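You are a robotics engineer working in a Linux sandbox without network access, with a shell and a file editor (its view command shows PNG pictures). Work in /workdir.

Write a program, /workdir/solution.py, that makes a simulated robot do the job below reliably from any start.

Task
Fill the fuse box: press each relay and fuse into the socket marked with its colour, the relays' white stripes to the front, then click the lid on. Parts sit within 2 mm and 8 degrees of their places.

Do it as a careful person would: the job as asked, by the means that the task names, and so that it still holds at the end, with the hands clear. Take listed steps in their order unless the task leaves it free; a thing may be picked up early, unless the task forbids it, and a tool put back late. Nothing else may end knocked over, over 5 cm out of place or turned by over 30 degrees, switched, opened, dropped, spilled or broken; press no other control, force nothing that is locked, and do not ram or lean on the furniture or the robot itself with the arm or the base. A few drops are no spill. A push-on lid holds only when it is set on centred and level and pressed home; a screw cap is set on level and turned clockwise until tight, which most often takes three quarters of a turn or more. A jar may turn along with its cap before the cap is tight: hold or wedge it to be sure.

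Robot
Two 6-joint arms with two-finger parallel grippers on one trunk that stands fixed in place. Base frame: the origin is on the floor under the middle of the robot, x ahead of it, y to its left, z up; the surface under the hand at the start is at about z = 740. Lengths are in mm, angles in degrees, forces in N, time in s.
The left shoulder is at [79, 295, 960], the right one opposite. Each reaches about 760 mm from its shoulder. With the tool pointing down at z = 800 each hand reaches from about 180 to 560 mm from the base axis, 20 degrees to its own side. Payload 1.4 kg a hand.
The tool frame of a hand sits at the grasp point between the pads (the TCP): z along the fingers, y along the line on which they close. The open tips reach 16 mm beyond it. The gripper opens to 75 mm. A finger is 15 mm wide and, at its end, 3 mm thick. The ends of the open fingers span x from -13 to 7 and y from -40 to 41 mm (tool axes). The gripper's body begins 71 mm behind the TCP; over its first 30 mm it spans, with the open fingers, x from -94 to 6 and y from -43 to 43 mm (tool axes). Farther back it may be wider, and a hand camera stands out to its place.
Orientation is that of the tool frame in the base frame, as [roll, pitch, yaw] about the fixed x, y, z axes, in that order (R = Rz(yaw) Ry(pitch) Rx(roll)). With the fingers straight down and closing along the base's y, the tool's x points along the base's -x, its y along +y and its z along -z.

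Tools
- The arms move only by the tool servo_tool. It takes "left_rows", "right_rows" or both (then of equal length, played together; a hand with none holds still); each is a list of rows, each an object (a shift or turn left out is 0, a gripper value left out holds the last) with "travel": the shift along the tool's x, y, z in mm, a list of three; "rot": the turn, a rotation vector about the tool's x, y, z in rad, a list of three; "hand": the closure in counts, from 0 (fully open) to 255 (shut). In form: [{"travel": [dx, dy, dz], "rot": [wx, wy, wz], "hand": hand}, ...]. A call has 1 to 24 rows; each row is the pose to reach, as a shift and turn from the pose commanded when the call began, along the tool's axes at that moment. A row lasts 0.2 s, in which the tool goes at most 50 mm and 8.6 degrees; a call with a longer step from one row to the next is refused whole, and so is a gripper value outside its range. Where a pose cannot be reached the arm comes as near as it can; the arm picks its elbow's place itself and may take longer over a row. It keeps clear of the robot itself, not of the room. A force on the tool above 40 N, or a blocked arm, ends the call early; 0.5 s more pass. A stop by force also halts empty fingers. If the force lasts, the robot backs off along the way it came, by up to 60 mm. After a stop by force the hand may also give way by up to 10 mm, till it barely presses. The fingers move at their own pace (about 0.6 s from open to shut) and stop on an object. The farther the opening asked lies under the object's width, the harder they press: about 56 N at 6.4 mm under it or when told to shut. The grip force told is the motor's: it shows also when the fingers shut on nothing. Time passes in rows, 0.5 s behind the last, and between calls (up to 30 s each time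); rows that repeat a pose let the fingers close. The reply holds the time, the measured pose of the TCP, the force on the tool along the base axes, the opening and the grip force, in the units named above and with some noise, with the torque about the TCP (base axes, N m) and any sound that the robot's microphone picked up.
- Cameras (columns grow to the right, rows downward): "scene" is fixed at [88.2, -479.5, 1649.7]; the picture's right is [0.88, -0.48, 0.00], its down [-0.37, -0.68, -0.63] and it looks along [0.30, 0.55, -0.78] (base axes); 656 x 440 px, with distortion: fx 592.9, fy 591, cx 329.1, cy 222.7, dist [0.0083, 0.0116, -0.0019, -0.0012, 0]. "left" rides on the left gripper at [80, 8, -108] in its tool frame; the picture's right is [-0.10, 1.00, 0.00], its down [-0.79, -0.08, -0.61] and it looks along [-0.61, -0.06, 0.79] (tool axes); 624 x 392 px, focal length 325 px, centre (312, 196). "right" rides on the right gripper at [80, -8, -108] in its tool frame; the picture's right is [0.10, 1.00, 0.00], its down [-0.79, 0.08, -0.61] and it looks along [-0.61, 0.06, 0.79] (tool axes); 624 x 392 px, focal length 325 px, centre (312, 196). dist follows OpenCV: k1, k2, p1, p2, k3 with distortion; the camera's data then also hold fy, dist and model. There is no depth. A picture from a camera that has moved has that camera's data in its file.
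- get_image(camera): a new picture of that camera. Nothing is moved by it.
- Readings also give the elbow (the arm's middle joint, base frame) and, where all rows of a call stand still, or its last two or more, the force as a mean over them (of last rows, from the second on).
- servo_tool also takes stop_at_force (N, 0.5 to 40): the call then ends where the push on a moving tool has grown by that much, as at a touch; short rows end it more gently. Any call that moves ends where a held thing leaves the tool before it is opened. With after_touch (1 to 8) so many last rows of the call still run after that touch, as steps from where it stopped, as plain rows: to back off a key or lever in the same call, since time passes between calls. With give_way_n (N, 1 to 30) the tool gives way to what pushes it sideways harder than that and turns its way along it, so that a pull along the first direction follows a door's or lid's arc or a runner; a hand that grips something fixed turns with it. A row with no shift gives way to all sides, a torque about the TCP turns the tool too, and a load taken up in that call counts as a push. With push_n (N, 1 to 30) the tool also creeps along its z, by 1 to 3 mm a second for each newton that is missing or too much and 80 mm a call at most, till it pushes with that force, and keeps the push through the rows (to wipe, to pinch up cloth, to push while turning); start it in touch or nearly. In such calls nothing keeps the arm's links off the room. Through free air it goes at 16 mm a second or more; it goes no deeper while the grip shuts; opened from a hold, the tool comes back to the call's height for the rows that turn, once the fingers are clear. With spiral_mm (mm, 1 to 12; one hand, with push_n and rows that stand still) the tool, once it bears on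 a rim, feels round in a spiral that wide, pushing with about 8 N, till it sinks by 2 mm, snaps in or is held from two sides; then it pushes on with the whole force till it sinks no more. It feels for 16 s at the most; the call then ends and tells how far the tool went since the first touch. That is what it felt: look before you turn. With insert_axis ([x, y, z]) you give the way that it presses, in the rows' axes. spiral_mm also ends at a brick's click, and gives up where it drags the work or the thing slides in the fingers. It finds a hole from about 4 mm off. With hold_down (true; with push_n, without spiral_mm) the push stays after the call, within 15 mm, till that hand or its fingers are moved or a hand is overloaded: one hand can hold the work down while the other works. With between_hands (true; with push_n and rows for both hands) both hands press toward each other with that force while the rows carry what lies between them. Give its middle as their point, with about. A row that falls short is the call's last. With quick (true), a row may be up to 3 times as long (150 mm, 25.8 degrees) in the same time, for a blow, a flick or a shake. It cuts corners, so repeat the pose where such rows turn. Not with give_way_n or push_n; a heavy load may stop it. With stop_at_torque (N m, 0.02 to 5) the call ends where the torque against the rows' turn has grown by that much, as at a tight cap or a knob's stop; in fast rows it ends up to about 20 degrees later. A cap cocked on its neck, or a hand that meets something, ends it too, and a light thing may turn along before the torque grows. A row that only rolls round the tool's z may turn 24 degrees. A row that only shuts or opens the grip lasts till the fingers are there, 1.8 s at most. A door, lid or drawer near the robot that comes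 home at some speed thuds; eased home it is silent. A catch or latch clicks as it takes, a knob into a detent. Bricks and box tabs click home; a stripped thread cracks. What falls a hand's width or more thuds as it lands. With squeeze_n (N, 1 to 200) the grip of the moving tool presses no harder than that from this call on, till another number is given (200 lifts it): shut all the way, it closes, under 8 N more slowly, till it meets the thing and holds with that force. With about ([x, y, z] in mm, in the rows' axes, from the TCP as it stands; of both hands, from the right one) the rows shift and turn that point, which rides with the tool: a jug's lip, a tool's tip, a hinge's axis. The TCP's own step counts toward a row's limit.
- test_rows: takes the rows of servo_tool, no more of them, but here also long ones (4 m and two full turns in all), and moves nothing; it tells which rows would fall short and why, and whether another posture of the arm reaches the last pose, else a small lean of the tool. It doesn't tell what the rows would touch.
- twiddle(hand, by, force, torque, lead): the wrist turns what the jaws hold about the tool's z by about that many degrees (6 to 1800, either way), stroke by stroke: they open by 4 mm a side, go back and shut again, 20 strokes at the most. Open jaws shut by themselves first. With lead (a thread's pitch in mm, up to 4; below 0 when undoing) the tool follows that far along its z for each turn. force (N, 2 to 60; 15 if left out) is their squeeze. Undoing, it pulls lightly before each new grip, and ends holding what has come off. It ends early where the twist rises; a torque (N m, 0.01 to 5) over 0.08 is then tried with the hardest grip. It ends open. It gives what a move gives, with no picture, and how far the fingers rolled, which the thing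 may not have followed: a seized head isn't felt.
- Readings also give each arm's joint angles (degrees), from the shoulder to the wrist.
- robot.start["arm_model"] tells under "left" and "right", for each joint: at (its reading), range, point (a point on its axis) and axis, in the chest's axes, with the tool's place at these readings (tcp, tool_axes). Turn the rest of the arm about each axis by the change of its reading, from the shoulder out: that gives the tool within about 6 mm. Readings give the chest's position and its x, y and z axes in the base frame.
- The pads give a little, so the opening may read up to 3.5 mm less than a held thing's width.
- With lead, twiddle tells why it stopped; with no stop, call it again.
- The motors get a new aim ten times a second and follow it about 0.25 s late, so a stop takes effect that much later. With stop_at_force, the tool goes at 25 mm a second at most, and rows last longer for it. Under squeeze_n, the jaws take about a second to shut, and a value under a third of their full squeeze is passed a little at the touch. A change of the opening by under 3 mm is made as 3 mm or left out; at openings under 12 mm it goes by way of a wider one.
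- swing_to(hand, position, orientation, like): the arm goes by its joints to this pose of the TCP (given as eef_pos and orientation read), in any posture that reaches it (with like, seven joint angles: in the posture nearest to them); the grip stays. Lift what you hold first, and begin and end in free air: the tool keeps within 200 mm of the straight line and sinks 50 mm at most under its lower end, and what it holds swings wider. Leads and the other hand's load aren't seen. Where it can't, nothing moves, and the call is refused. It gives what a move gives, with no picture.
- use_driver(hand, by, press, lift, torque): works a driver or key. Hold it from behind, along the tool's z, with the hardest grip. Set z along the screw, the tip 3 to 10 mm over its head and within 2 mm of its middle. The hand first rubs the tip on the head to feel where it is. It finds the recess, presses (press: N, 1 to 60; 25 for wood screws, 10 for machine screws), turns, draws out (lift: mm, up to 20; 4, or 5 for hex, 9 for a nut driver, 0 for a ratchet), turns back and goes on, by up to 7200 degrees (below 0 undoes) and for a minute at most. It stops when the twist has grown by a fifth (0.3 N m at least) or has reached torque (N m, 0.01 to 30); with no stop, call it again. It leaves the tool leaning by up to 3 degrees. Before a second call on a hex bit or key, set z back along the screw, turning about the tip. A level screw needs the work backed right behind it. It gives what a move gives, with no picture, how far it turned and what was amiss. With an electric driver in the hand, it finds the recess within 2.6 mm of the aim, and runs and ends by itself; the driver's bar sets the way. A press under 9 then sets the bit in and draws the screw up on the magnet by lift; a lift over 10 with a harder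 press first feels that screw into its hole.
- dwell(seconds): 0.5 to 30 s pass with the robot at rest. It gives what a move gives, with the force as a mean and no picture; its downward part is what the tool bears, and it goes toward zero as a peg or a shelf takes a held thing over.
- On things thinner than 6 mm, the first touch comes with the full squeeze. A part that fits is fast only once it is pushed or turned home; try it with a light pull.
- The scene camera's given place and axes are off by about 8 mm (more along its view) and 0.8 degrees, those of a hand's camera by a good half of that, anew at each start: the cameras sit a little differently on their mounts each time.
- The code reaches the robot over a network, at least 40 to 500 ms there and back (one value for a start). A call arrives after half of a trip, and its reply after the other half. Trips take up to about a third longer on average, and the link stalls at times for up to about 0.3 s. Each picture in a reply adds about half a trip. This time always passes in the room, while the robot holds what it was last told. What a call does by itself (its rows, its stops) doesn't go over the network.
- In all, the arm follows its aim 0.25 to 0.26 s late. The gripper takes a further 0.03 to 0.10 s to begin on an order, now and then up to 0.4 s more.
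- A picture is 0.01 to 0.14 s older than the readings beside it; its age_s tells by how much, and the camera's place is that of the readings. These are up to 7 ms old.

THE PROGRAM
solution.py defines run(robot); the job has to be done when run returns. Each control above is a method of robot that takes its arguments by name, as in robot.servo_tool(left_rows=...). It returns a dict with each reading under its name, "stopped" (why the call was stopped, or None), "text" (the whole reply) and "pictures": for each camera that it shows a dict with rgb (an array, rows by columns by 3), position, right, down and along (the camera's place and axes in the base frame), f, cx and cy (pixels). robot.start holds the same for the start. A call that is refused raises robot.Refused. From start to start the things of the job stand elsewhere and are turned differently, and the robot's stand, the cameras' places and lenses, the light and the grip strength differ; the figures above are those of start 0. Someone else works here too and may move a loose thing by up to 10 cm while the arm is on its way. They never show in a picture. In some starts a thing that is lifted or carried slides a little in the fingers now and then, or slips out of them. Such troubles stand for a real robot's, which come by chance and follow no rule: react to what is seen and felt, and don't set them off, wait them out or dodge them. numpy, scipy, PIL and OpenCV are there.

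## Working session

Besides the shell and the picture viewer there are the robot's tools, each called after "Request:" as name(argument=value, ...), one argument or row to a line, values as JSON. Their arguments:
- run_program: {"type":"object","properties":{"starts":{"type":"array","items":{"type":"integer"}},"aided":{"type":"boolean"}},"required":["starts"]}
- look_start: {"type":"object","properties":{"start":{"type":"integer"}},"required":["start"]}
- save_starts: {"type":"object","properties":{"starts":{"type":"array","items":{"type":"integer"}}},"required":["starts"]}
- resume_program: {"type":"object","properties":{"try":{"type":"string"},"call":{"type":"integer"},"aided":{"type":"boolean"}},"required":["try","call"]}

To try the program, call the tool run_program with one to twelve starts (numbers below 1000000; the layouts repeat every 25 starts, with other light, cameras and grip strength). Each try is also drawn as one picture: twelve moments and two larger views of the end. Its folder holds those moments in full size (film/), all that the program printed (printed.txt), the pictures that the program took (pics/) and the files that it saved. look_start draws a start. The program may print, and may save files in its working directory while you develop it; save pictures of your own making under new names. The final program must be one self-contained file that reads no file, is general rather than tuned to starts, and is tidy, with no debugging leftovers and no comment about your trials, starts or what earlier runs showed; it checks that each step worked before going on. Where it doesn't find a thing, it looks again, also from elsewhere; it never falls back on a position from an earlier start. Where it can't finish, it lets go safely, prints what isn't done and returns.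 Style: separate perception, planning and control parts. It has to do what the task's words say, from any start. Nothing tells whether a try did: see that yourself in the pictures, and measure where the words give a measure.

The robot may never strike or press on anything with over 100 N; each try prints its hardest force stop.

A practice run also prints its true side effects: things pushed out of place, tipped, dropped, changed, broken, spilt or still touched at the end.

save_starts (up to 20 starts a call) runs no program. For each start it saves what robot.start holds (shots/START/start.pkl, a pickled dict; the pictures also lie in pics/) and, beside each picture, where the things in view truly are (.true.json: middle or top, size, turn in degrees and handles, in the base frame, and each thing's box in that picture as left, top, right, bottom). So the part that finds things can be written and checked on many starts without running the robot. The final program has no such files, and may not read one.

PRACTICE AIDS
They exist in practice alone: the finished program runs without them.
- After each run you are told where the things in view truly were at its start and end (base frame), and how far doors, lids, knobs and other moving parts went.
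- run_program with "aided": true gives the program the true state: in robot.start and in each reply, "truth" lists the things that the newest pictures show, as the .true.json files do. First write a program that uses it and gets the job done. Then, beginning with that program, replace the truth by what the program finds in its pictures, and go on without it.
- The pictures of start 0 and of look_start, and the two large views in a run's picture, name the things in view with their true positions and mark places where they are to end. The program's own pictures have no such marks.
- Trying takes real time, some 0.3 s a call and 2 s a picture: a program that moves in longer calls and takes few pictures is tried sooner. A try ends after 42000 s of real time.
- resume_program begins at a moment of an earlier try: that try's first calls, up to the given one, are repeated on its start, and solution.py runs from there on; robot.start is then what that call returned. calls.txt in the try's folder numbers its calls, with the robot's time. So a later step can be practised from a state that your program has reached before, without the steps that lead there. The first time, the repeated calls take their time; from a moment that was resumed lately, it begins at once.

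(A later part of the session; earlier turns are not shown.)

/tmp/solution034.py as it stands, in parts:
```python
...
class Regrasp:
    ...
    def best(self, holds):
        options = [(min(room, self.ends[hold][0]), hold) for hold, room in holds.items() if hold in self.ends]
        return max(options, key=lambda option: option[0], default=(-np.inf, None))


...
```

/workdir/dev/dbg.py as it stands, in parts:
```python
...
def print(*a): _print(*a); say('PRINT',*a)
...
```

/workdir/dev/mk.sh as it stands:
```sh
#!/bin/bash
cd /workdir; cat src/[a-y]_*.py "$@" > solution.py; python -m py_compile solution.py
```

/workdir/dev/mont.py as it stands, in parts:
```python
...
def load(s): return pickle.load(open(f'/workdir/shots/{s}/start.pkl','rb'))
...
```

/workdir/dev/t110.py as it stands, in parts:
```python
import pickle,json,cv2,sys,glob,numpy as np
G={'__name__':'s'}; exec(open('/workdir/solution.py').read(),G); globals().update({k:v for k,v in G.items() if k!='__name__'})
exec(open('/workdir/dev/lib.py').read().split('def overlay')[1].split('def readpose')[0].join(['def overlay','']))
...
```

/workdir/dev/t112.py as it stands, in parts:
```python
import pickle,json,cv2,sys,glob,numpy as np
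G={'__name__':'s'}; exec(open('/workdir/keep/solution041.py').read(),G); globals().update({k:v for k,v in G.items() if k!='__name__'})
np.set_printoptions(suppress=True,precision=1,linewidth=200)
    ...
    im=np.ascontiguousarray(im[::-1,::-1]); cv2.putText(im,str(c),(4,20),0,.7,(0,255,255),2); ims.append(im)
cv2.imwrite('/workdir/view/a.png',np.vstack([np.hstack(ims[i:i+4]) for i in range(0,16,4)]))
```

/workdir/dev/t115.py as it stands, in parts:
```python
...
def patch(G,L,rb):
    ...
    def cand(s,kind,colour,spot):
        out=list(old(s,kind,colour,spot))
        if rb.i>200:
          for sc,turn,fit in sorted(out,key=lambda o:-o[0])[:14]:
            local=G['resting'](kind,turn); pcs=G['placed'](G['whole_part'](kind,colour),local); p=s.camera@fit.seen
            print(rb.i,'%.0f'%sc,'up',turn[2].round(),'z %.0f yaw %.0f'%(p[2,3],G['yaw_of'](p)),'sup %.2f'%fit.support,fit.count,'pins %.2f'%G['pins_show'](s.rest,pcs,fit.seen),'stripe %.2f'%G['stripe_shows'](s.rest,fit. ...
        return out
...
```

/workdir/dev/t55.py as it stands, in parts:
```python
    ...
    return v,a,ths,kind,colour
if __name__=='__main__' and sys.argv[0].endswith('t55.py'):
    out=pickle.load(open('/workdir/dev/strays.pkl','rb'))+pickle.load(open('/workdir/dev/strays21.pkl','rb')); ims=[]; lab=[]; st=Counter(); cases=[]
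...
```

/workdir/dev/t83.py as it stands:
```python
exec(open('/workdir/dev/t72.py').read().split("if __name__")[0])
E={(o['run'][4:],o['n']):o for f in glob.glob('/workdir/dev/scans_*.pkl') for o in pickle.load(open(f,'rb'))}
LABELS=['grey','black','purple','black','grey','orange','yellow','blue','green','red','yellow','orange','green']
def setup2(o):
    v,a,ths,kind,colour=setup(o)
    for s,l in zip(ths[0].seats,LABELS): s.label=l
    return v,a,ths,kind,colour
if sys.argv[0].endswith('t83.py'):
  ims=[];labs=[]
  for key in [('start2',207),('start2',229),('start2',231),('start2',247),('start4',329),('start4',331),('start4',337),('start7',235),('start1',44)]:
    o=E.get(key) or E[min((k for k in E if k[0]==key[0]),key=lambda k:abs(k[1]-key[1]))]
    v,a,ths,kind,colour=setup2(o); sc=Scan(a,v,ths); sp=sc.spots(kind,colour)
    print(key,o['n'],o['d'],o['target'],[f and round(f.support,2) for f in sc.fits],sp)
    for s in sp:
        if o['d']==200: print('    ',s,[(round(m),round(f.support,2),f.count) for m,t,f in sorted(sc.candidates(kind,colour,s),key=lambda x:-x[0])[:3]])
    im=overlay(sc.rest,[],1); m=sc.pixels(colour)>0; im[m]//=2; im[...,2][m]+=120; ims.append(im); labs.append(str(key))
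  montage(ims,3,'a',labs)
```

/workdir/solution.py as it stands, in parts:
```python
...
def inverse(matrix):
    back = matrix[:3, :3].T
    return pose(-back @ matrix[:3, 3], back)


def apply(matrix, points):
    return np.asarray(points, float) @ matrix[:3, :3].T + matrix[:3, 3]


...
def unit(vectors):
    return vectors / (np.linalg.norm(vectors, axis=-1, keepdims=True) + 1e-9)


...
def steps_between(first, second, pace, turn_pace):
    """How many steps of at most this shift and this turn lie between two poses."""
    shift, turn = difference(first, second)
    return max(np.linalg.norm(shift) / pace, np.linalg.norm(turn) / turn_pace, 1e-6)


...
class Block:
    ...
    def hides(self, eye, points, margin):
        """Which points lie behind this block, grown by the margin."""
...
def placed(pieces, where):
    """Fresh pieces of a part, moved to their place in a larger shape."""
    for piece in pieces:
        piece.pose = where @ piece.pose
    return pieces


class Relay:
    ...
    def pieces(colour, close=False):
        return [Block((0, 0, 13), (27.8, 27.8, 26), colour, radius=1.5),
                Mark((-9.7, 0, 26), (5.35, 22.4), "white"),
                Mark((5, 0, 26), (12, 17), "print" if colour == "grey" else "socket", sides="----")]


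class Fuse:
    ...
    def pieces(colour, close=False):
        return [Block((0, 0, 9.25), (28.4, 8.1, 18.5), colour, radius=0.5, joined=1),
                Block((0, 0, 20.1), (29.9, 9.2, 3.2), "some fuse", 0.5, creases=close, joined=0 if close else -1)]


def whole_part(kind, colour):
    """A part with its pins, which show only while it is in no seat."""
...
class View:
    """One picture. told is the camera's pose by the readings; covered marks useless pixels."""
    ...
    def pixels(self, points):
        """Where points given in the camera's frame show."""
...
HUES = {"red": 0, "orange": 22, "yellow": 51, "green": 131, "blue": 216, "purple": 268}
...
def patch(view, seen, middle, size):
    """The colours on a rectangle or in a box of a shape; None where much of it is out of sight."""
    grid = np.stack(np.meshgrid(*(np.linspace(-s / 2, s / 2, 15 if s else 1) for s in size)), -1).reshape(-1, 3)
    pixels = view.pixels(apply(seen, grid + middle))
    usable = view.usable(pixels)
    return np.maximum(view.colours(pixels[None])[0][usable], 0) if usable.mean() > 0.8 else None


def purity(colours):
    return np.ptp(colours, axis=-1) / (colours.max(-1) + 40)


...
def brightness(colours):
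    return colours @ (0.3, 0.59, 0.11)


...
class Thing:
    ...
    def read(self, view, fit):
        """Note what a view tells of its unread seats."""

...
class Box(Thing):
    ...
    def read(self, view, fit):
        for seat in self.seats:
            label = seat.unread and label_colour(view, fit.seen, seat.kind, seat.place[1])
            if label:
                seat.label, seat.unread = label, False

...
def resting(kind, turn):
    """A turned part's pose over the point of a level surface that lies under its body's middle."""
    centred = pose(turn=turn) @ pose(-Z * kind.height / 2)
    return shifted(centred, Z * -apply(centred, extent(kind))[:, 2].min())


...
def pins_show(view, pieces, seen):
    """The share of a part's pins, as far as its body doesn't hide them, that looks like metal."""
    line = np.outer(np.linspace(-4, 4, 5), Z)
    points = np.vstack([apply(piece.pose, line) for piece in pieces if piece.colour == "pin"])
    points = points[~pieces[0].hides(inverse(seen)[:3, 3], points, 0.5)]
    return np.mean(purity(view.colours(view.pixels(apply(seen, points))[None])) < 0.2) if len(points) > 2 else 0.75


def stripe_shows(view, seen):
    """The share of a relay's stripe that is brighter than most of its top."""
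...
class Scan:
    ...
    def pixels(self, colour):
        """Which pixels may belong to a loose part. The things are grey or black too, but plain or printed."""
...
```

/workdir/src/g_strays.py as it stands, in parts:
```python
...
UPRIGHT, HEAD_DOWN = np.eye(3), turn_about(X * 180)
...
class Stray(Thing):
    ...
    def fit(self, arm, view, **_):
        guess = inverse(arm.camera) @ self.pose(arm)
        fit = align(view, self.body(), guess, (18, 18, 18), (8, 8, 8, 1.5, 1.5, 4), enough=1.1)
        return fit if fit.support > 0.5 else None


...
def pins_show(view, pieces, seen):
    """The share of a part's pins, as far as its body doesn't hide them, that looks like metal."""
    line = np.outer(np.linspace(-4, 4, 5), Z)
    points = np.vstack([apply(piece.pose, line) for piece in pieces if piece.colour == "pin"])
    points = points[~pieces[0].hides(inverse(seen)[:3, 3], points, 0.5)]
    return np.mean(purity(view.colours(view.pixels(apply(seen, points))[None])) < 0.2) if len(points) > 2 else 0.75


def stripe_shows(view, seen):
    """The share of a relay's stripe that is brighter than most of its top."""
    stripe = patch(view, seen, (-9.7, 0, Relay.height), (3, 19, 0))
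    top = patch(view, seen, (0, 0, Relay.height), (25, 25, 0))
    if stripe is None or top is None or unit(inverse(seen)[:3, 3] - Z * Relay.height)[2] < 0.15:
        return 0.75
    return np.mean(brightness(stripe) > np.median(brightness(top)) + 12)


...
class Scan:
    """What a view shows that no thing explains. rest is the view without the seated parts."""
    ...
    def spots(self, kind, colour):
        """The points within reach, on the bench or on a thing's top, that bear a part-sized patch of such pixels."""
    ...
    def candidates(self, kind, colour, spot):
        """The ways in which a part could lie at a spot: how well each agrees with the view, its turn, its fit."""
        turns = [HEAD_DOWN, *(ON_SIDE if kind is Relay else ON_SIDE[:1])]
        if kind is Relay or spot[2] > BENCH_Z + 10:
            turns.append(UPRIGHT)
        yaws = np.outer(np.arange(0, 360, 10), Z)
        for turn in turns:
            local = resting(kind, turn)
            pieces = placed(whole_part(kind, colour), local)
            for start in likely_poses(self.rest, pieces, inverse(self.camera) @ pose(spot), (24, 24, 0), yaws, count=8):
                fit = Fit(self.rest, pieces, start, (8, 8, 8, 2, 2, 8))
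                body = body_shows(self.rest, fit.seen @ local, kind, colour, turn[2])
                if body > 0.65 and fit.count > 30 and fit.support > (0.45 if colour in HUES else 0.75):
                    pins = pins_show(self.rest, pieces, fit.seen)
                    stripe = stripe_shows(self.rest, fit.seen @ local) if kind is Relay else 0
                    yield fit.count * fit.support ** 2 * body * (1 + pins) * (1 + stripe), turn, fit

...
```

```bash
cd /workdir/dev && cat > t118.py <<'E'
import glob,pickle,sys,cv2,numpy as np
G={'__name__':'s'}; exec(open('/workdir/solution.py').read(),G); globals().update({k:v for k,v in G.items() if k!='__name__'})
CASES=[o for f in sorted(glob.glob('/tmp/id_*.pkl')) for o in pickle.load(open(f,'rb'))]
def view_of(o): v=View.__new__(View); v.__dict__.update(o['view']); return v
def feats(o,c):
    v=view_of(o); m,turn,seen,sup,n=c; s=seen@resting(Relay,turn)
    stripe=patch(v,s,(-9.7,0,26),(3,19,0)); top=patch(v,s,(0,0,26),(25,25,0)); up=unit(inverse(s)[:3,3]-Z*26)[2]
    new=np.nan if stripe is None or top is None or up<.15 else np.mean((brightness(stripe)>np.median(brightness(top))+12)&(purity(stripe)<0.16))
    return 'up%2d m%4.0f view %5.2f old %.2f new %.2f pins %.2f'%(turn[2,2].round(),m,up,stripe_shows(v,s),new,pins_show(v,placed(whole_part(Relay,o['colour']),resting(Relay,turn)),seen))
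if __name__=='__main__':
  ims=[]; seen_before=[]
  for i,o in enumerate(CASES):
    c=max(o['cands'],key=lambda c:c[0]); p=o['camera']@c[2]
    key=(o['run'],*np.round(p[:2,3]/15),c[1][2,2].round())
    if key in seen_before: continue
    seen_before.append(key)
    t=min(o['truth'],key=lambda t:np.linalg.norm(np.array(t['centre'][:2])-p[:2,3]),default=None)
    t=t if t and np.linalg.norm(np.array(t['centre'][:2])-p[:2,3])<35 else None
    print(i,o['run'][1:3]+o['run'][-4:],o['colour'][:3],feats(o,c),'tilt',t and t['tilt'])
    v=view_of(o); s=c[2]@resting(Relay,c[1]); u=v.pixels(apply(s,Z*10)).astype(int)
    im=np.pad(v.rgb,((50,50),(50,50),(0,0)))[u[1]+5:u[1]+95,u[0]+5:u[0]+95]; im=np.ascontiguousarray(cv2.resize(im,(180,180),interpolation=cv2.INTER_CUBIC).clip(0,255).astype(np.uint8)[...,::-1])
    q=lambda P: tuple(np.round((v.pixels(apply(s,P))-u+45)*2).astype(int).tolist())
    cv2.line(im,q(Z*0),q(-Z*16),(0,255,0),1); cv2.line(im,q((-9.7,-11,26)),q((-9.7,11,26)),(0,0,255),1); cv2.putText(im,str(i),(3,14),0,.5,(0,255,255),2); ims.append(im)
  while len(ims)%9: ims.append(0*ims[0])
  cv2.imwrite('/workdir/view/a.png',np.vstack([np.hstack(ims[i:i+9]) for i in range(0,len(ims),9)]))
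E
python t118.py
```

```text
0 40t110 gre up 0 m 235 view -0.37 old 0.75 new nan pins 1.00 tilt 90
1 40t110 gre up 0 m 263 view  0.23 old 1.00 new 1.00 pins 0.78 tilt 90
2 40t110 gre up 1 m 340 view  0.92 old 1.00 new 1.00 pins 0.75 tilt 0
3 40t110 bla up 1 m 301 view  0.65 old 1.00 new 1.00 pins 0.75 tilt 0
4 40t111 gre up 0 m 298 view -0.52 old 0.75 new nan pins 1.00 tilt 90
5 40t111 gre up 0 m 253 view  0.09 old 0.75 new nan pins 1.00 tilt 90
6 40t111 gre up 1 m 336 view  0.94 old 1.00 new 1.00 pins 0.75 tilt 0
7 40t112 gre up 0 m 273 view -0.68 old 0.75 new nan pins 0.95 tilt 90
8 40t112 gre up 0 m 228 view -0.75 old 0.75 new nan pins 1.00 tilt 90
10 40t112 bla up 0 m 178 view  0.58 old 1.00 new 1.00 pins 0.75 tilt 90
11 40t112 bla up 1 m 276 view  0.92 old 1.00 new 1.00 pins 0.75 tilt 0
12 40t113 bla up 1 m 231 view  0.65 old 1.00 new 1.00 pins 0.75 tilt 0
13 40t115 gre up 1 m 319 view  0.87 old 1.00 new 1.00 pins 0.75 tilt 10
14 40t115 pur up 0 m  52 view  0.42 old 0.96 new 0.00 pins 1.00 tilt 167
15 40t115 pur up 0 m  57 view  0.44 old 0.95 new 0.00 pins 1.00 tilt 167
20 40t115 gre up 1 m 347 view  0.90 old 1.00 new 1.00 pins 0.75 tilt 0
22 40t115 pur up 1 m 104 view  0.94 old 0.45 new 0.00 pins 0.75 tilt 180
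23 40t115 pur up-1 m 110 view -0.93 old 0.75 new nan pins 0.00 tilt 180
24 40t115 pur up 1 m 110 view  0.83 old 0.75 new nan pins 0.75 tilt 171
26 40t115 pur up 0 m  53 view  0.44 old 1.00 new 0.00 pins 1.00 tilt 171
29 40t115 pur up 0 m  51 view  0.44 old 1.00 new 0.00 pins 1.00 tilt 172
30 40t115 pur up 1 m  36 view  0.73 old 0.44 new 0.00 pins 0.75 tilt 178
31 40t115 pur up 0 m 175 view -0.18 old 0.75 new nan pins 0.75 tilt 90
33 40t115 pur up 0 m 179 view -0.11 old 0.75 new nan pins 0.75 tilt 90
35 40t116 gre up 0 m 153 view  0.07 old 0.75 new nan pins 0.81 tilt 90
36 40t116 gre up 1 m 319 view  0.92 old 1.00 new 1.00 pins 0.75 tilt 0
37 46t115 gre up-1 m 231 view -0.94 old 0.75 new nan pins 1.00 tilt 180
39 46t115 pur up 0 m 228 view -0.09 old 0.75 new nan pins 0.85 tilt 90
40 46t115 pur up 0 m 202 view -0.04 old 0.75 new nan pins 0.83 tilt 90
42 46t115 pur up 0 m 278 view -0.08 old 0.75 new nan pins 0.95 tilt 90
43 46t115 pur up 0 m 217 view  0.00 old 0.75 new nan pins 0.75 tilt 90
44 46t115 pur up 1 m 296 view  0.89 old 1.00 new 1.00 pins 0.75 tilt 0
45 46t115 gre up 0 m 294 view  0.25 old 1.00 new 1.00 pins 1.00 tilt 90
46 46t117 gre up 0 m 218 view -0.36 old 0.75 new nan pins 1.00 tilt 90
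47 46t117 gre up 0 m 211 view -0.09 old 0.75 new nan pins 0.75 tilt 90
49 46t117 gre up 1 m 308 view  0.93 old 1.00 new 1.00 pins 0.75 tilt 0
50 46t120 pur up 0 m 264 view  0.39 old 1.00 new 1.00 pins 1.00 tilt 90
51 46t120 pur up 1 m 117 view  0.94 old 0.40 new 0.00 pins 0.75 tilt None
52 27rt10 bla up 1 m 293 view  0.70 old 1.00 new 1.00 pins 0.75 tilt 0
53 27rt10 pur up 1 m 251 view  0.90 old 1.00 new 1.00 pins 0.75 tilt 0
54 27rt11 bla up 1 m 333 view  0.94 old 1.00 new 1.00 pins 0.75 tilt 0
55 27rt11 pur up 1 m 356 view  0.68 old 1.00 new 1.00 pins 0.75 tilt 0
56 27rt14 gre up 1 m 214 view  0.93 old 1.00 new 1.00 pins 0.75 tilt 0
57 27rt14 bla up 0 m 350 view  0.38 old 1.00 new 1.00 pins 1.00 tilt 90
58 27rt14 pur up 1 m 305 view  0.68 old 1.00 new 1.00 pins 0.75 tilt 0
59 27art5 gre up 1 m 177 view  0.71 old 1.00 new 1.00 pins 0.75 tilt 6
60 27art5 gre up-1 m 187 view -0.94 old 0.75 new nan pins 1.00 tilt 0
61 27art5 bla up 0 m 316 view  0.21 old 1.00 new 1.00 pins 0.75 tilt 90
62 27art5 pur up 1 m 281 view  0.92 old 1.00 new 1.00 pins 0.75 tilt 0
63 27art6 gre up-1 m 230 view -0.93 old 0.75 new nan pins 1.00 tilt 180
64 27art6 bla up 1 m 183 view  0.89 old 1.00 new 1.00 pins 0.75 tilt 0
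65 27art8 bla up 0 m 262 view  0.15 old 0.75 new nan pins 1.00 tilt 90
66 27art8 bla up 0 m 360 view  0.57 old 1.00 new 1.00 pins 0.75 tilt 90
67 28art7 gre up 1 m 305 view  0.92 old 1.00 new 1.00 pins 0.75 tilt 0
68 28art2 gre up 1 m 247 view  0.66 old 1.00 new 1.00 pins 0.75 tilt 2
```

View /workdir/view/a.png

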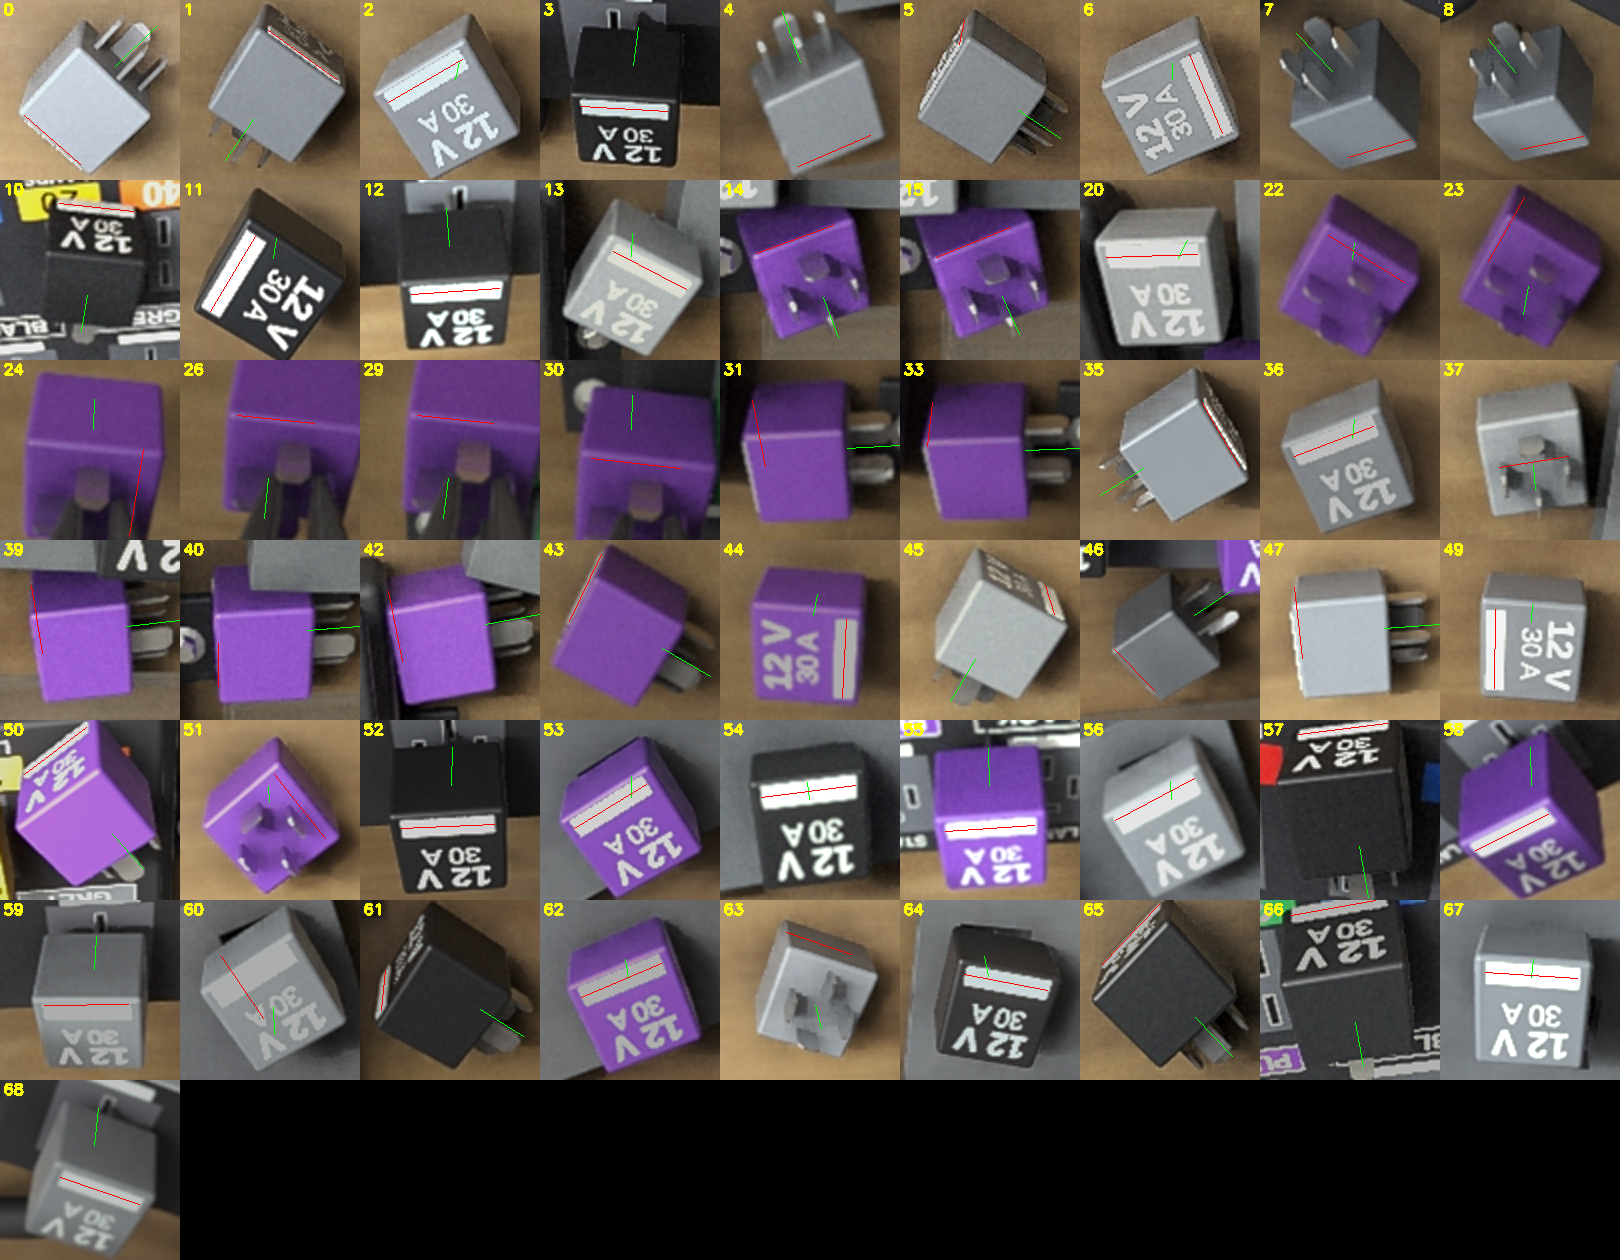

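```bash
cd /workdir && python - <<'E'
def sub(f,a,b):
    s=open(f).read(); assert s.count(a)==1,(f,a,s.count(a)); open(f,'w').write(s.replace(a,b))
f='src/g_strays.py'
sub(f,'''"""The share of a relay's stripe that is brighter than most of its top."""''','''"""The share of a relay's stripe that is colourless and brighter than most of its top."""''')
sub(f,'''    return np.mean(brightness(stripe) > np.median(brightness(top)) + 12)
''','''    return np.mean((brightness(stripe) > np.median(brightness(top)) + 12) & (purity(stripe) < 0.2))
''')
sub(f,'''                if body > 0.65 and fit.count > 30 and fit.support > (0.45 if colour in HUES else 0.75):
                    pins = pins_show(self.rest, pieces, fit.seen)
                    stripe = stripe_shows(self.rest, fit.seen @ local) if kind is Relay else 0
''','''                stripe = stripe_shows(self.rest, fit.seen @ local) if kind is Relay else 1
                if body > 0.65 and stripe > 0.5 and fit.count > 30 and fit.support > (0.45 if colour in HUES else 0.75):
                    pins = pins_show(self.rest, pieces, fit.seen)
''')
E
dev/mk.sh && awk 'length>120' solution.py; cd dev && cat > t119.py <<'E'
exec(open('t118.py').read().split("if __name__")[0])
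same=0
for i,o in enumerate(CASES):
    v=view_of(o); old=max(o['cands'],key=lambda c:c[0]); sc=Scan.__new__(Scan); sc.rest=v; sc.camera=o['camera']
    new=max(sc.candidates(Relay,o['colour'],o['spot']),key=lambda c:c[0],default=None)
    if new and np.allclose(new[1],old[1]) and np.allclose(new[2].seen,old[2],atol=1e-3): same+=1; continue
    p=o['camera']@old[2]; t=min(o['truth'],key=lambda t:np.linalg.norm(np.array(t['centre'][:2])-p[:2,3]),default=None)
    print(i,o['run'],o['colour'],'old up',old[1][2,2].round(),'new',new and (int(new[1][2,2].round()),round(new[0])),'true tilt',t and t['tilt'],flush=True)
print('unchanged',same,'of',len(CASES))
E
timeout 570 python t119.py
```

```text
14 040_start115 purple old up 0.0 new (0, 44) true tilt 167
15 040_start115 purple old up 0.0 new (0, 55) true tilt 167
16 040_start115 purple old up 0.0 new (-1, 38) true tilt 167
17 040_start115 purple old up 0.0 new (0, 41) true tilt 167
18 040_start115 purple old up 0.0 new (0, 50) true tilt 167
19 040_start115 purple old up 0.0 new (0, 42) true tilt 167
21 040_start115 purple old up 0.0 new (-1, 40) true tilt 167
22 040_start115 purple old up 1.0 new (-1, 103) true tilt 180
26 040_start115 purple old up 0.0 new (1, 27) true tilt 171
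27 040_start115 purple old up 0.0 new (-1, 25) true tilt 171
28 040_start115 purple old up 0.0 new (-1, 30) true tilt 172
29 040_start115 purple old up 0.0 new (0, 33) true tilt 172
30 040_start115 purple old up 1.0 new (-1, 17) true tilt 178
51 046_start120 purple old up 1.0 new (0, 89) true tilt None
unchanged 55 of 69
```

```bash
cd /workdir && cp solution.py /tmp/sol_before.py && python - <<'E'
def sub(f,a,b):
    s=open(f).read(); assert s.count(a)==1,(f,a,s.count(a)); open(f,'w').write(s.replace(a,b))
f='src/g_strays.py'
sub(f,'''    """The share of a part's pins, as far as its body doesn't hide them, that looks like metal."""
    line = np.outer(np.linspace(-4, 4, 5), Z)
''','''    """The share of a part's pins that looks like metal, where they show beside its body, whose colour they mirror."""
    eye, line = inverse(seen)[:3, 3], np.outer(np.linspace(-4, 4, 5), Z)
''')
sub(f,'''    points = points[~pieces[0].hides(inverse(seen)[:3, 3], points, 0.5)]
''','''    points = points[~pieces[0].hides(eye, 2 * points - eye, 0.5)]
''')
E
dev/mk.sh && awk 'length>120' solution.py; cd dev && cat > t120.py <<'E'
exec(open('/workdir/dev/t83.py').read().split("if sys.argv[0]")[0])
B={'__name__':'b'}; exec(open('/tmp/sol_before.py').read(),B); NEW=pins_show; same=n=0
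GL=Scan.candidates.__globals__
for o in D+list(E.values()):
    if 'fuse' not in o['name'] or o['d']!=200: continue
    v,a,ths,kind,colour=setup2(o); sc=Scan(a,v,ths)
    for s in sc.spots(kind,colour):
        if np.linalg.norm((s-o['target'])[:2])>60: continue
        out=list(sc.candidates(kind,colour,s))
        if not out: continue
        def old(c):
            pcs=placed(whole_part(kind,colour),resting(kind,c[1])); return c[0]/(1+NEW(sc.rest,pcs,c[2].seen))*(1+B['pins_show'](sc.rest,pcs,c[2].seen))
        bn,bo=max(out,key=lambda c:c[0]),max(out,key=old); n+=1
        other=max([c[0] for c in out if c[1] is not bn[1]] or [0])
        if bn[1] is bo[1] and steps_between(bn[2].seen,bo[2].seen,2,5)<1: same+=1; print('%.2f'%(other/bn[0]),end=' ')
        else: print('\nCHANGED',o['run'],o['n'],bo[1][2],bn[1][2],[t['tilt'] for t in o['truth'] if t['name']==o['name']])
print('\nfuses unchanged',same,'of',n)
E
(OMP_NUM_THREADS=1 timeout 560 python t120.py > /tmp/t120.txt 2>&1 &); OMP_NUM_THREADS=1 timeout 560 python t119.py; sleep 5; cat /tmp/t120.txt
```

```text
14 040_start115 purple old up 0.0 new (0, 52) true tilt 167
15 040_start115 purple old up 0.0 new (0, 69) true tilt 167
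16 040_start115 purple old up 0.0 new (-1, 55) true tilt 167
17 040_start115 purple old up 0.0 new (0, 48) true tilt 167
18 040_start115 purple old up 0.0 new (0, 65) true tilt 167
19 040_start115 purple old up 0.0 new (0, 56) true tilt 167
21 040_start115 purple old up 0.0 new (-1, 64) true tilt 167
22 040_start115 purple old up 1.0 new (-1, 181) true tilt 180
26 040_start115 purple old up 0.0 new (-1, 40) true tilt 171
27 040_start115 purple old up 0.0 new (-1, 44) true tilt 171
28 040_start115 purple old up 0.0 new (-1, 53) true tilt 172
29 040_start115 purple old up 0.0 new (-1, 45) true tilt 172
30 040_start115 purple old up 1.0 new (-1, 25) true tilt 178
38 046_start115 grey old up -1.0 new (1, 217) true tilt 180
51 046_start120 purple old up 1.0 new (-1, 105) true tilt None
unchanged 54 of 69
0.62 0.00 0.00 0.16 0.00 0.34 0.00 0.00 0.55 0.84 0.24 0.00 0.82 0.21 0.00 0.67 0.55 0.89 0.65 0.70 0.50 
CHANGED 027_start8 196 [ 0.  0. -1.] [ 0.  0. -1.] [0, 0]
0.22 0.67 0.15 0.19 0.00 0.20 0.00 0.86 0.00 0.06 
fuses unchanged 31 of 32
```

```bash
cd /workdir/dev && cat > t121.py <<'E'
exec(open('t118.py').read().split("if __name__")[0])
for i in (37,38,60,63,51):
    o=CASES[i]; v=view_of(o); sc=Scan.__new__(Scan); sc.rest=v; sc.camera=o['camera']; best={}
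    for m,t,f in sc.candidates(Relay,o['colour'],o['spot']):
        k=int(t[2,2].round())
        if m>best.get(k,(0,))[0]: best[k]=(m,t,f.seen,f.support,f.count)
    for c in best.values():
        s=c[2]@resting(Relay,c[1]); st=patch(v,s,(-9.7,0,26),(3,19,0)); top=patch(v,s,(0,0,26),(25,25,0))
        print(i,feats(o,c),'sup %.2f'%c[3],c[4],'z %.0f'%(o['camera']@c[2])[2,3],'contrast %.0f'%(np.median(brightness(st))-np.median(brightness(top))) if st is not None and top is not None else '')
print([int(np.median(brightness(patch(view_of(o),s,(-9.7,0,26),(3,19,0))))-np.median(brightness(patch(view_of(o),s,(0,0,26),(25,25,0))))) for o in CASES for c in [max(o['cands'],key=lambda c:c[0])] for s in [c[2]@resting(Relay,c[1])] if 'new 1.00' in feats(o,c)])
E
python t121.py
```

```text
37 up-1 m 202 view -0.94 old 0.75 new nan pins 0.75 sup 0.91 80 z 741 contrast -7
37 up 0 m  83 view  0.36 old 1.00 new 1.00 pins 0.00 sup 0.75 73 z 740 contrast 66
37 up 1 m 156 view  0.94 old 0.90 new 0.90 pins 0.75 sup 0.80 74 z 730 contrast 27
38 up-1 m 194 view -0.94 old 0.75 new nan pins 0.75 sup 0.89 80 z 741 contrast -19
38 up 0 m 141 view  0.36 old 1.00 new 1.00 pins 0.00 sup 0.89 89 z 740 contrast 65
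38 up 1 m 217 view  0.95 old 0.99 new 0.99 pins 0.75 sup 0.87 82 z 730 contrast 34
60 up-1 m 163 view -0.94 old 0.75 new nan pins 0.75 sup 0.82 80 z 760 contrast 23
60 up 1 m 160 view  0.93 old 1.00 new 1.00 pins 0.75 sup 0.77 77 z 752 contrast 28
63 up-1 m 201 view -0.93 old 0.75 new nan pins 0.75 sup 0.92 78 z 740 contrast -53
63 up 0 m  99 view  0.32 old 1.00 new 1.00 pins 0.00 sup 0.80 77 z 739 contrast 84
63 up 1 m 130 view  0.93 old 0.76 new 0.76 pins 0.75 sup 0.78 69 z 732 contrast 18
51 up-1 m 105 view -0.94 old 0.75 new nan pins 0.75 sup 0.74 64 z 736 contrast -16
51 up 0 m  89 view  0.27 old 0.67 new 0.52 pins 0.00 sup 0.81 85 z 742 contrast 75
[115, 70, 169, 50, 130, 193, 181, 35, 42, 53, 53, 61, 80, 60, 157, 96, 173, 104, 53, 176, 132, 25, 92, 62, 132, 116, 105, 56]
```

```bash
cd /workdir && python - <<'E'
def sub(f,a,b):
    s=open(f).read(); assert s.count(a)==1,(f,a,s.count(a)); open(f,'w').write(s.replace(a,b))
f='src/g_strays.py'
sub(f,'''    """The share of a part's pins that looks like metal, where they show beside its body, whose colour they mirror."""
    eye, line = inverse(seen)[:3, 3], np.outer(np.linspace(-4, 4, 5), Z)
''','''    """The share of a part's pins, as far as its body doesn't hide them, that looks like metal."""
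    line = np.outer(np.linspace(-4, 4, 5), Z)
''')
sub(f,'''    points = points[~pieces[0].hides(eye, 2 * points - eye, 0.5)]
''','''    points = points[~pieces[0].hides(inverse(seen)[:3, 3], points, 0.5)]
''')
sub(f,'''                    pins = pins_show(self.rest, pieces, fit.seen)
''','''                    # Pins that point up from a relay take on its colour.
                    pins = 1 if kind is Relay and turn is HEAD_DOWN else pins_show(self.rest, pieces, fit.seen)
''')
E
dev/mk.sh && awk 'length>120' solution.py; diff keep/solution041.py solution.py; cd dev; timeout 560 python t119.py
```

```text
846a847,851
>     def matches(self, fit):
>         """A fallen part may hide those in the slots; a smaller share is enough where most of its own edges show."""
>         own = fit.found[fit.edges.owner == 0]
>         return fit.support > (0.52 if own.sum() > max(0.75 * len(own), 60) else 0.65)
> 
1004c1009
<     """The share of a relay's stripe that is brighter than most of its top."""
---
>     """The share of a relay's stripe that is colourless and brighter than most of its top."""
1009c1014
<     return np.mean(brightness(stripe) > np.median(brightness(top)) + 12)
---
>     return np.mean((brightness(stripe) > np.median(brightness(top)) + 12) & (purity(stripe) < 0.2))
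1082,1084c1087,1090
<                 if body > 0.65 and fit.count > 30 and fit.support > (0.45 if colour in HUES else 0.75):
<                     pins = pins_show(self.rest, pieces, fit.seen)
<                     stripe = stripe_shows(self.rest, fit.seen @ local) if kind is Relay else 0
---
>                 stripe = stripe_shows(self.rest, fit.seen @ local) if kind is Relay else 1
>                 if body > 0.65 and stripe > 0.5 and fit.count > 30 and fit.support > (0.45 if colour in HUES else 0.75):
>                     # Pins that point up from a relay take on its colour.
>                     pins = 1 if kind is Relay and turn is HEAD_DOWN else pins_show(self.rest, pieces, fit.seen)
1883a1890
>         self.box.attend(arm)  # A fallen part may lie aslant, so the sag learnt from one isn't kept.
1915a1923
>         self.misses.append(stray.latest @ stray.local @ grasp)  # It counts as a miss till the part is held.
1918d1925
<             self.misses.append(stray.latest @ stray.local @ grasp)
1919a1927
>         self.misses.clear()
14 040_start115 purple old up 0.0 new (-1, 45) true tilt 167
15 040_start115 purple old up 0.0 new (0, 55) true tilt 167
16 040_start115 purple old up 0.0 new (-1, 63) true tilt 167
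17 040_start115 purple old up 0.0 new (-1, 41) true tilt 167
18 040_start115 purple old up 0.0 new (0, 50) true tilt 167
19 040_start115 purple old up 0.0 new (-1, 48) true tilt 167
21 040_start115 purple old up 0.0 new (-1, 73) true tilt 167
22 040_start115 purple old up 1.0 new (-1, 207) true tilt 180
26 040_start115 purple old up 0.0 new (-1, 46) true tilt 171
27 040_start115 purple old up 0.0 new (-1, 51) true tilt 171
28 040_start115 purple old up 0.0 new (-1, 61) true tilt 172
29 040_start115 purple old up 0.0 new (-1, 52) true tilt 172
30 040_start115 purple old up 1.0 new (-1, 29) true tilt 178
51 046_start120 purple old up 1.0 new (-1, 120) true tilt None
unchanged 55 of 69
```

```bash
cd /workdir && ls && ls keep src dev && md5sum solution.py keep/solution041.py && wc -l solution.py && cat dev/mk.sh
```

```text
__pycache__
dev
keep
pics
runs
shots
solution.py
src
start0
view
dev:
bundle.py
cases.pkl
dbg.py
dig.py
e1.py
e2.py
e3.py
ed.py
ent.py
ent2.py
fits0.pkl
fits1.pkl
head.py
kin.py
layouts.pkl
lib.py
lying.pkl
map.pkl
mk.sh
mm.py
mont.py
mont2.py
pics.py
replay.py
rp.py
scans_028_start1.pkl
scans_028_start2.pkl
scans_028_start4.pkl
scans_028_start7.pkl
show.py
strays.pkl
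strays21.pkl
strays27.pkl
t1.py
t10.py
t100.py
t101.py
t102.py
t103.py
t104.py
t105.py
t106.py
t107.py
t108.py
t109.py
t11.py
t110.py
t111.py
t112.py
t113.py
t114.py
t115.py
t116.py
t117.py
t118.py
t119.py
t12.py
t120.py
t121.py
t13.py
t14.py
t15.py
t16.py
t17.py
t18.py
t19.py
t2.py
t20.py
t21.py
t22.py
t23.py
t24.py
t25.py
t26.py
t27.py
t28.py
t29.py
t3.py
t30.py
t31.py
t32.py
t33.py
t34.py
t35.py
t36.py
t37.py
t38.py
t39.py
t4.py
t40.py
t41.py
t42.py
t43.py
t44.py
t45.py
t46.py
t47.py
t48.py
t49.py
t5.py
t50.py
t51.py
t52.py
t53.py
t54.py
t55.py
t56.py
t57.py
t58.py
t59.py
t6.py
t60.py
t61.py
t62.py
t63.py
t7.py
t70.py
t71.py
t72.py
t73.py
t74.py
t75.py
t76.py
t77.py
t8.py
t80.py
t81.py
t82.py
t83.py
t84.py
t85.py
t86.py
t87.py
t88.py
t9.py
t90.py
t91.py
t92.py
t93.py
t94.py
t95.py
t96.py
t97.py
t98.py
t99.py
var.py
x0.py
x1.py
x1h.py
x2.py
x3.py
x4.py
x5.py
z_cfg.py
z_data.py
z_drop.py
z_drop2.py
z_ent.py
z_flip.py
z_high.py
z_lid.py
z_push.py
z_slip.py
z_strand.py
z_stray.py
z_swept.py

keep:
solution034.py
solution041.py
src015
src019
src024
src025
src028
src029
src030
src030t
src031
src034
src039
src041

src:
a_geometry.py
b_shapes.py
c_vision.py
d_camera.py
e_colours.py
f_things.py
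g_strays.py
k_plan.py
l_regrasp.py
m_arm.py
p_skills.py
y_run.py
b5fd5fc93f7c8add8e859c79aefdedc5  solution.py
8e76a44668fd7965265687b24873f5dd  keep/solution041.py
2076 solution.py
#!/bin/bash
cd /workdir; cat src/[a-y]_*.py "$@" > solution.py; python -m py_compile solution.py
```

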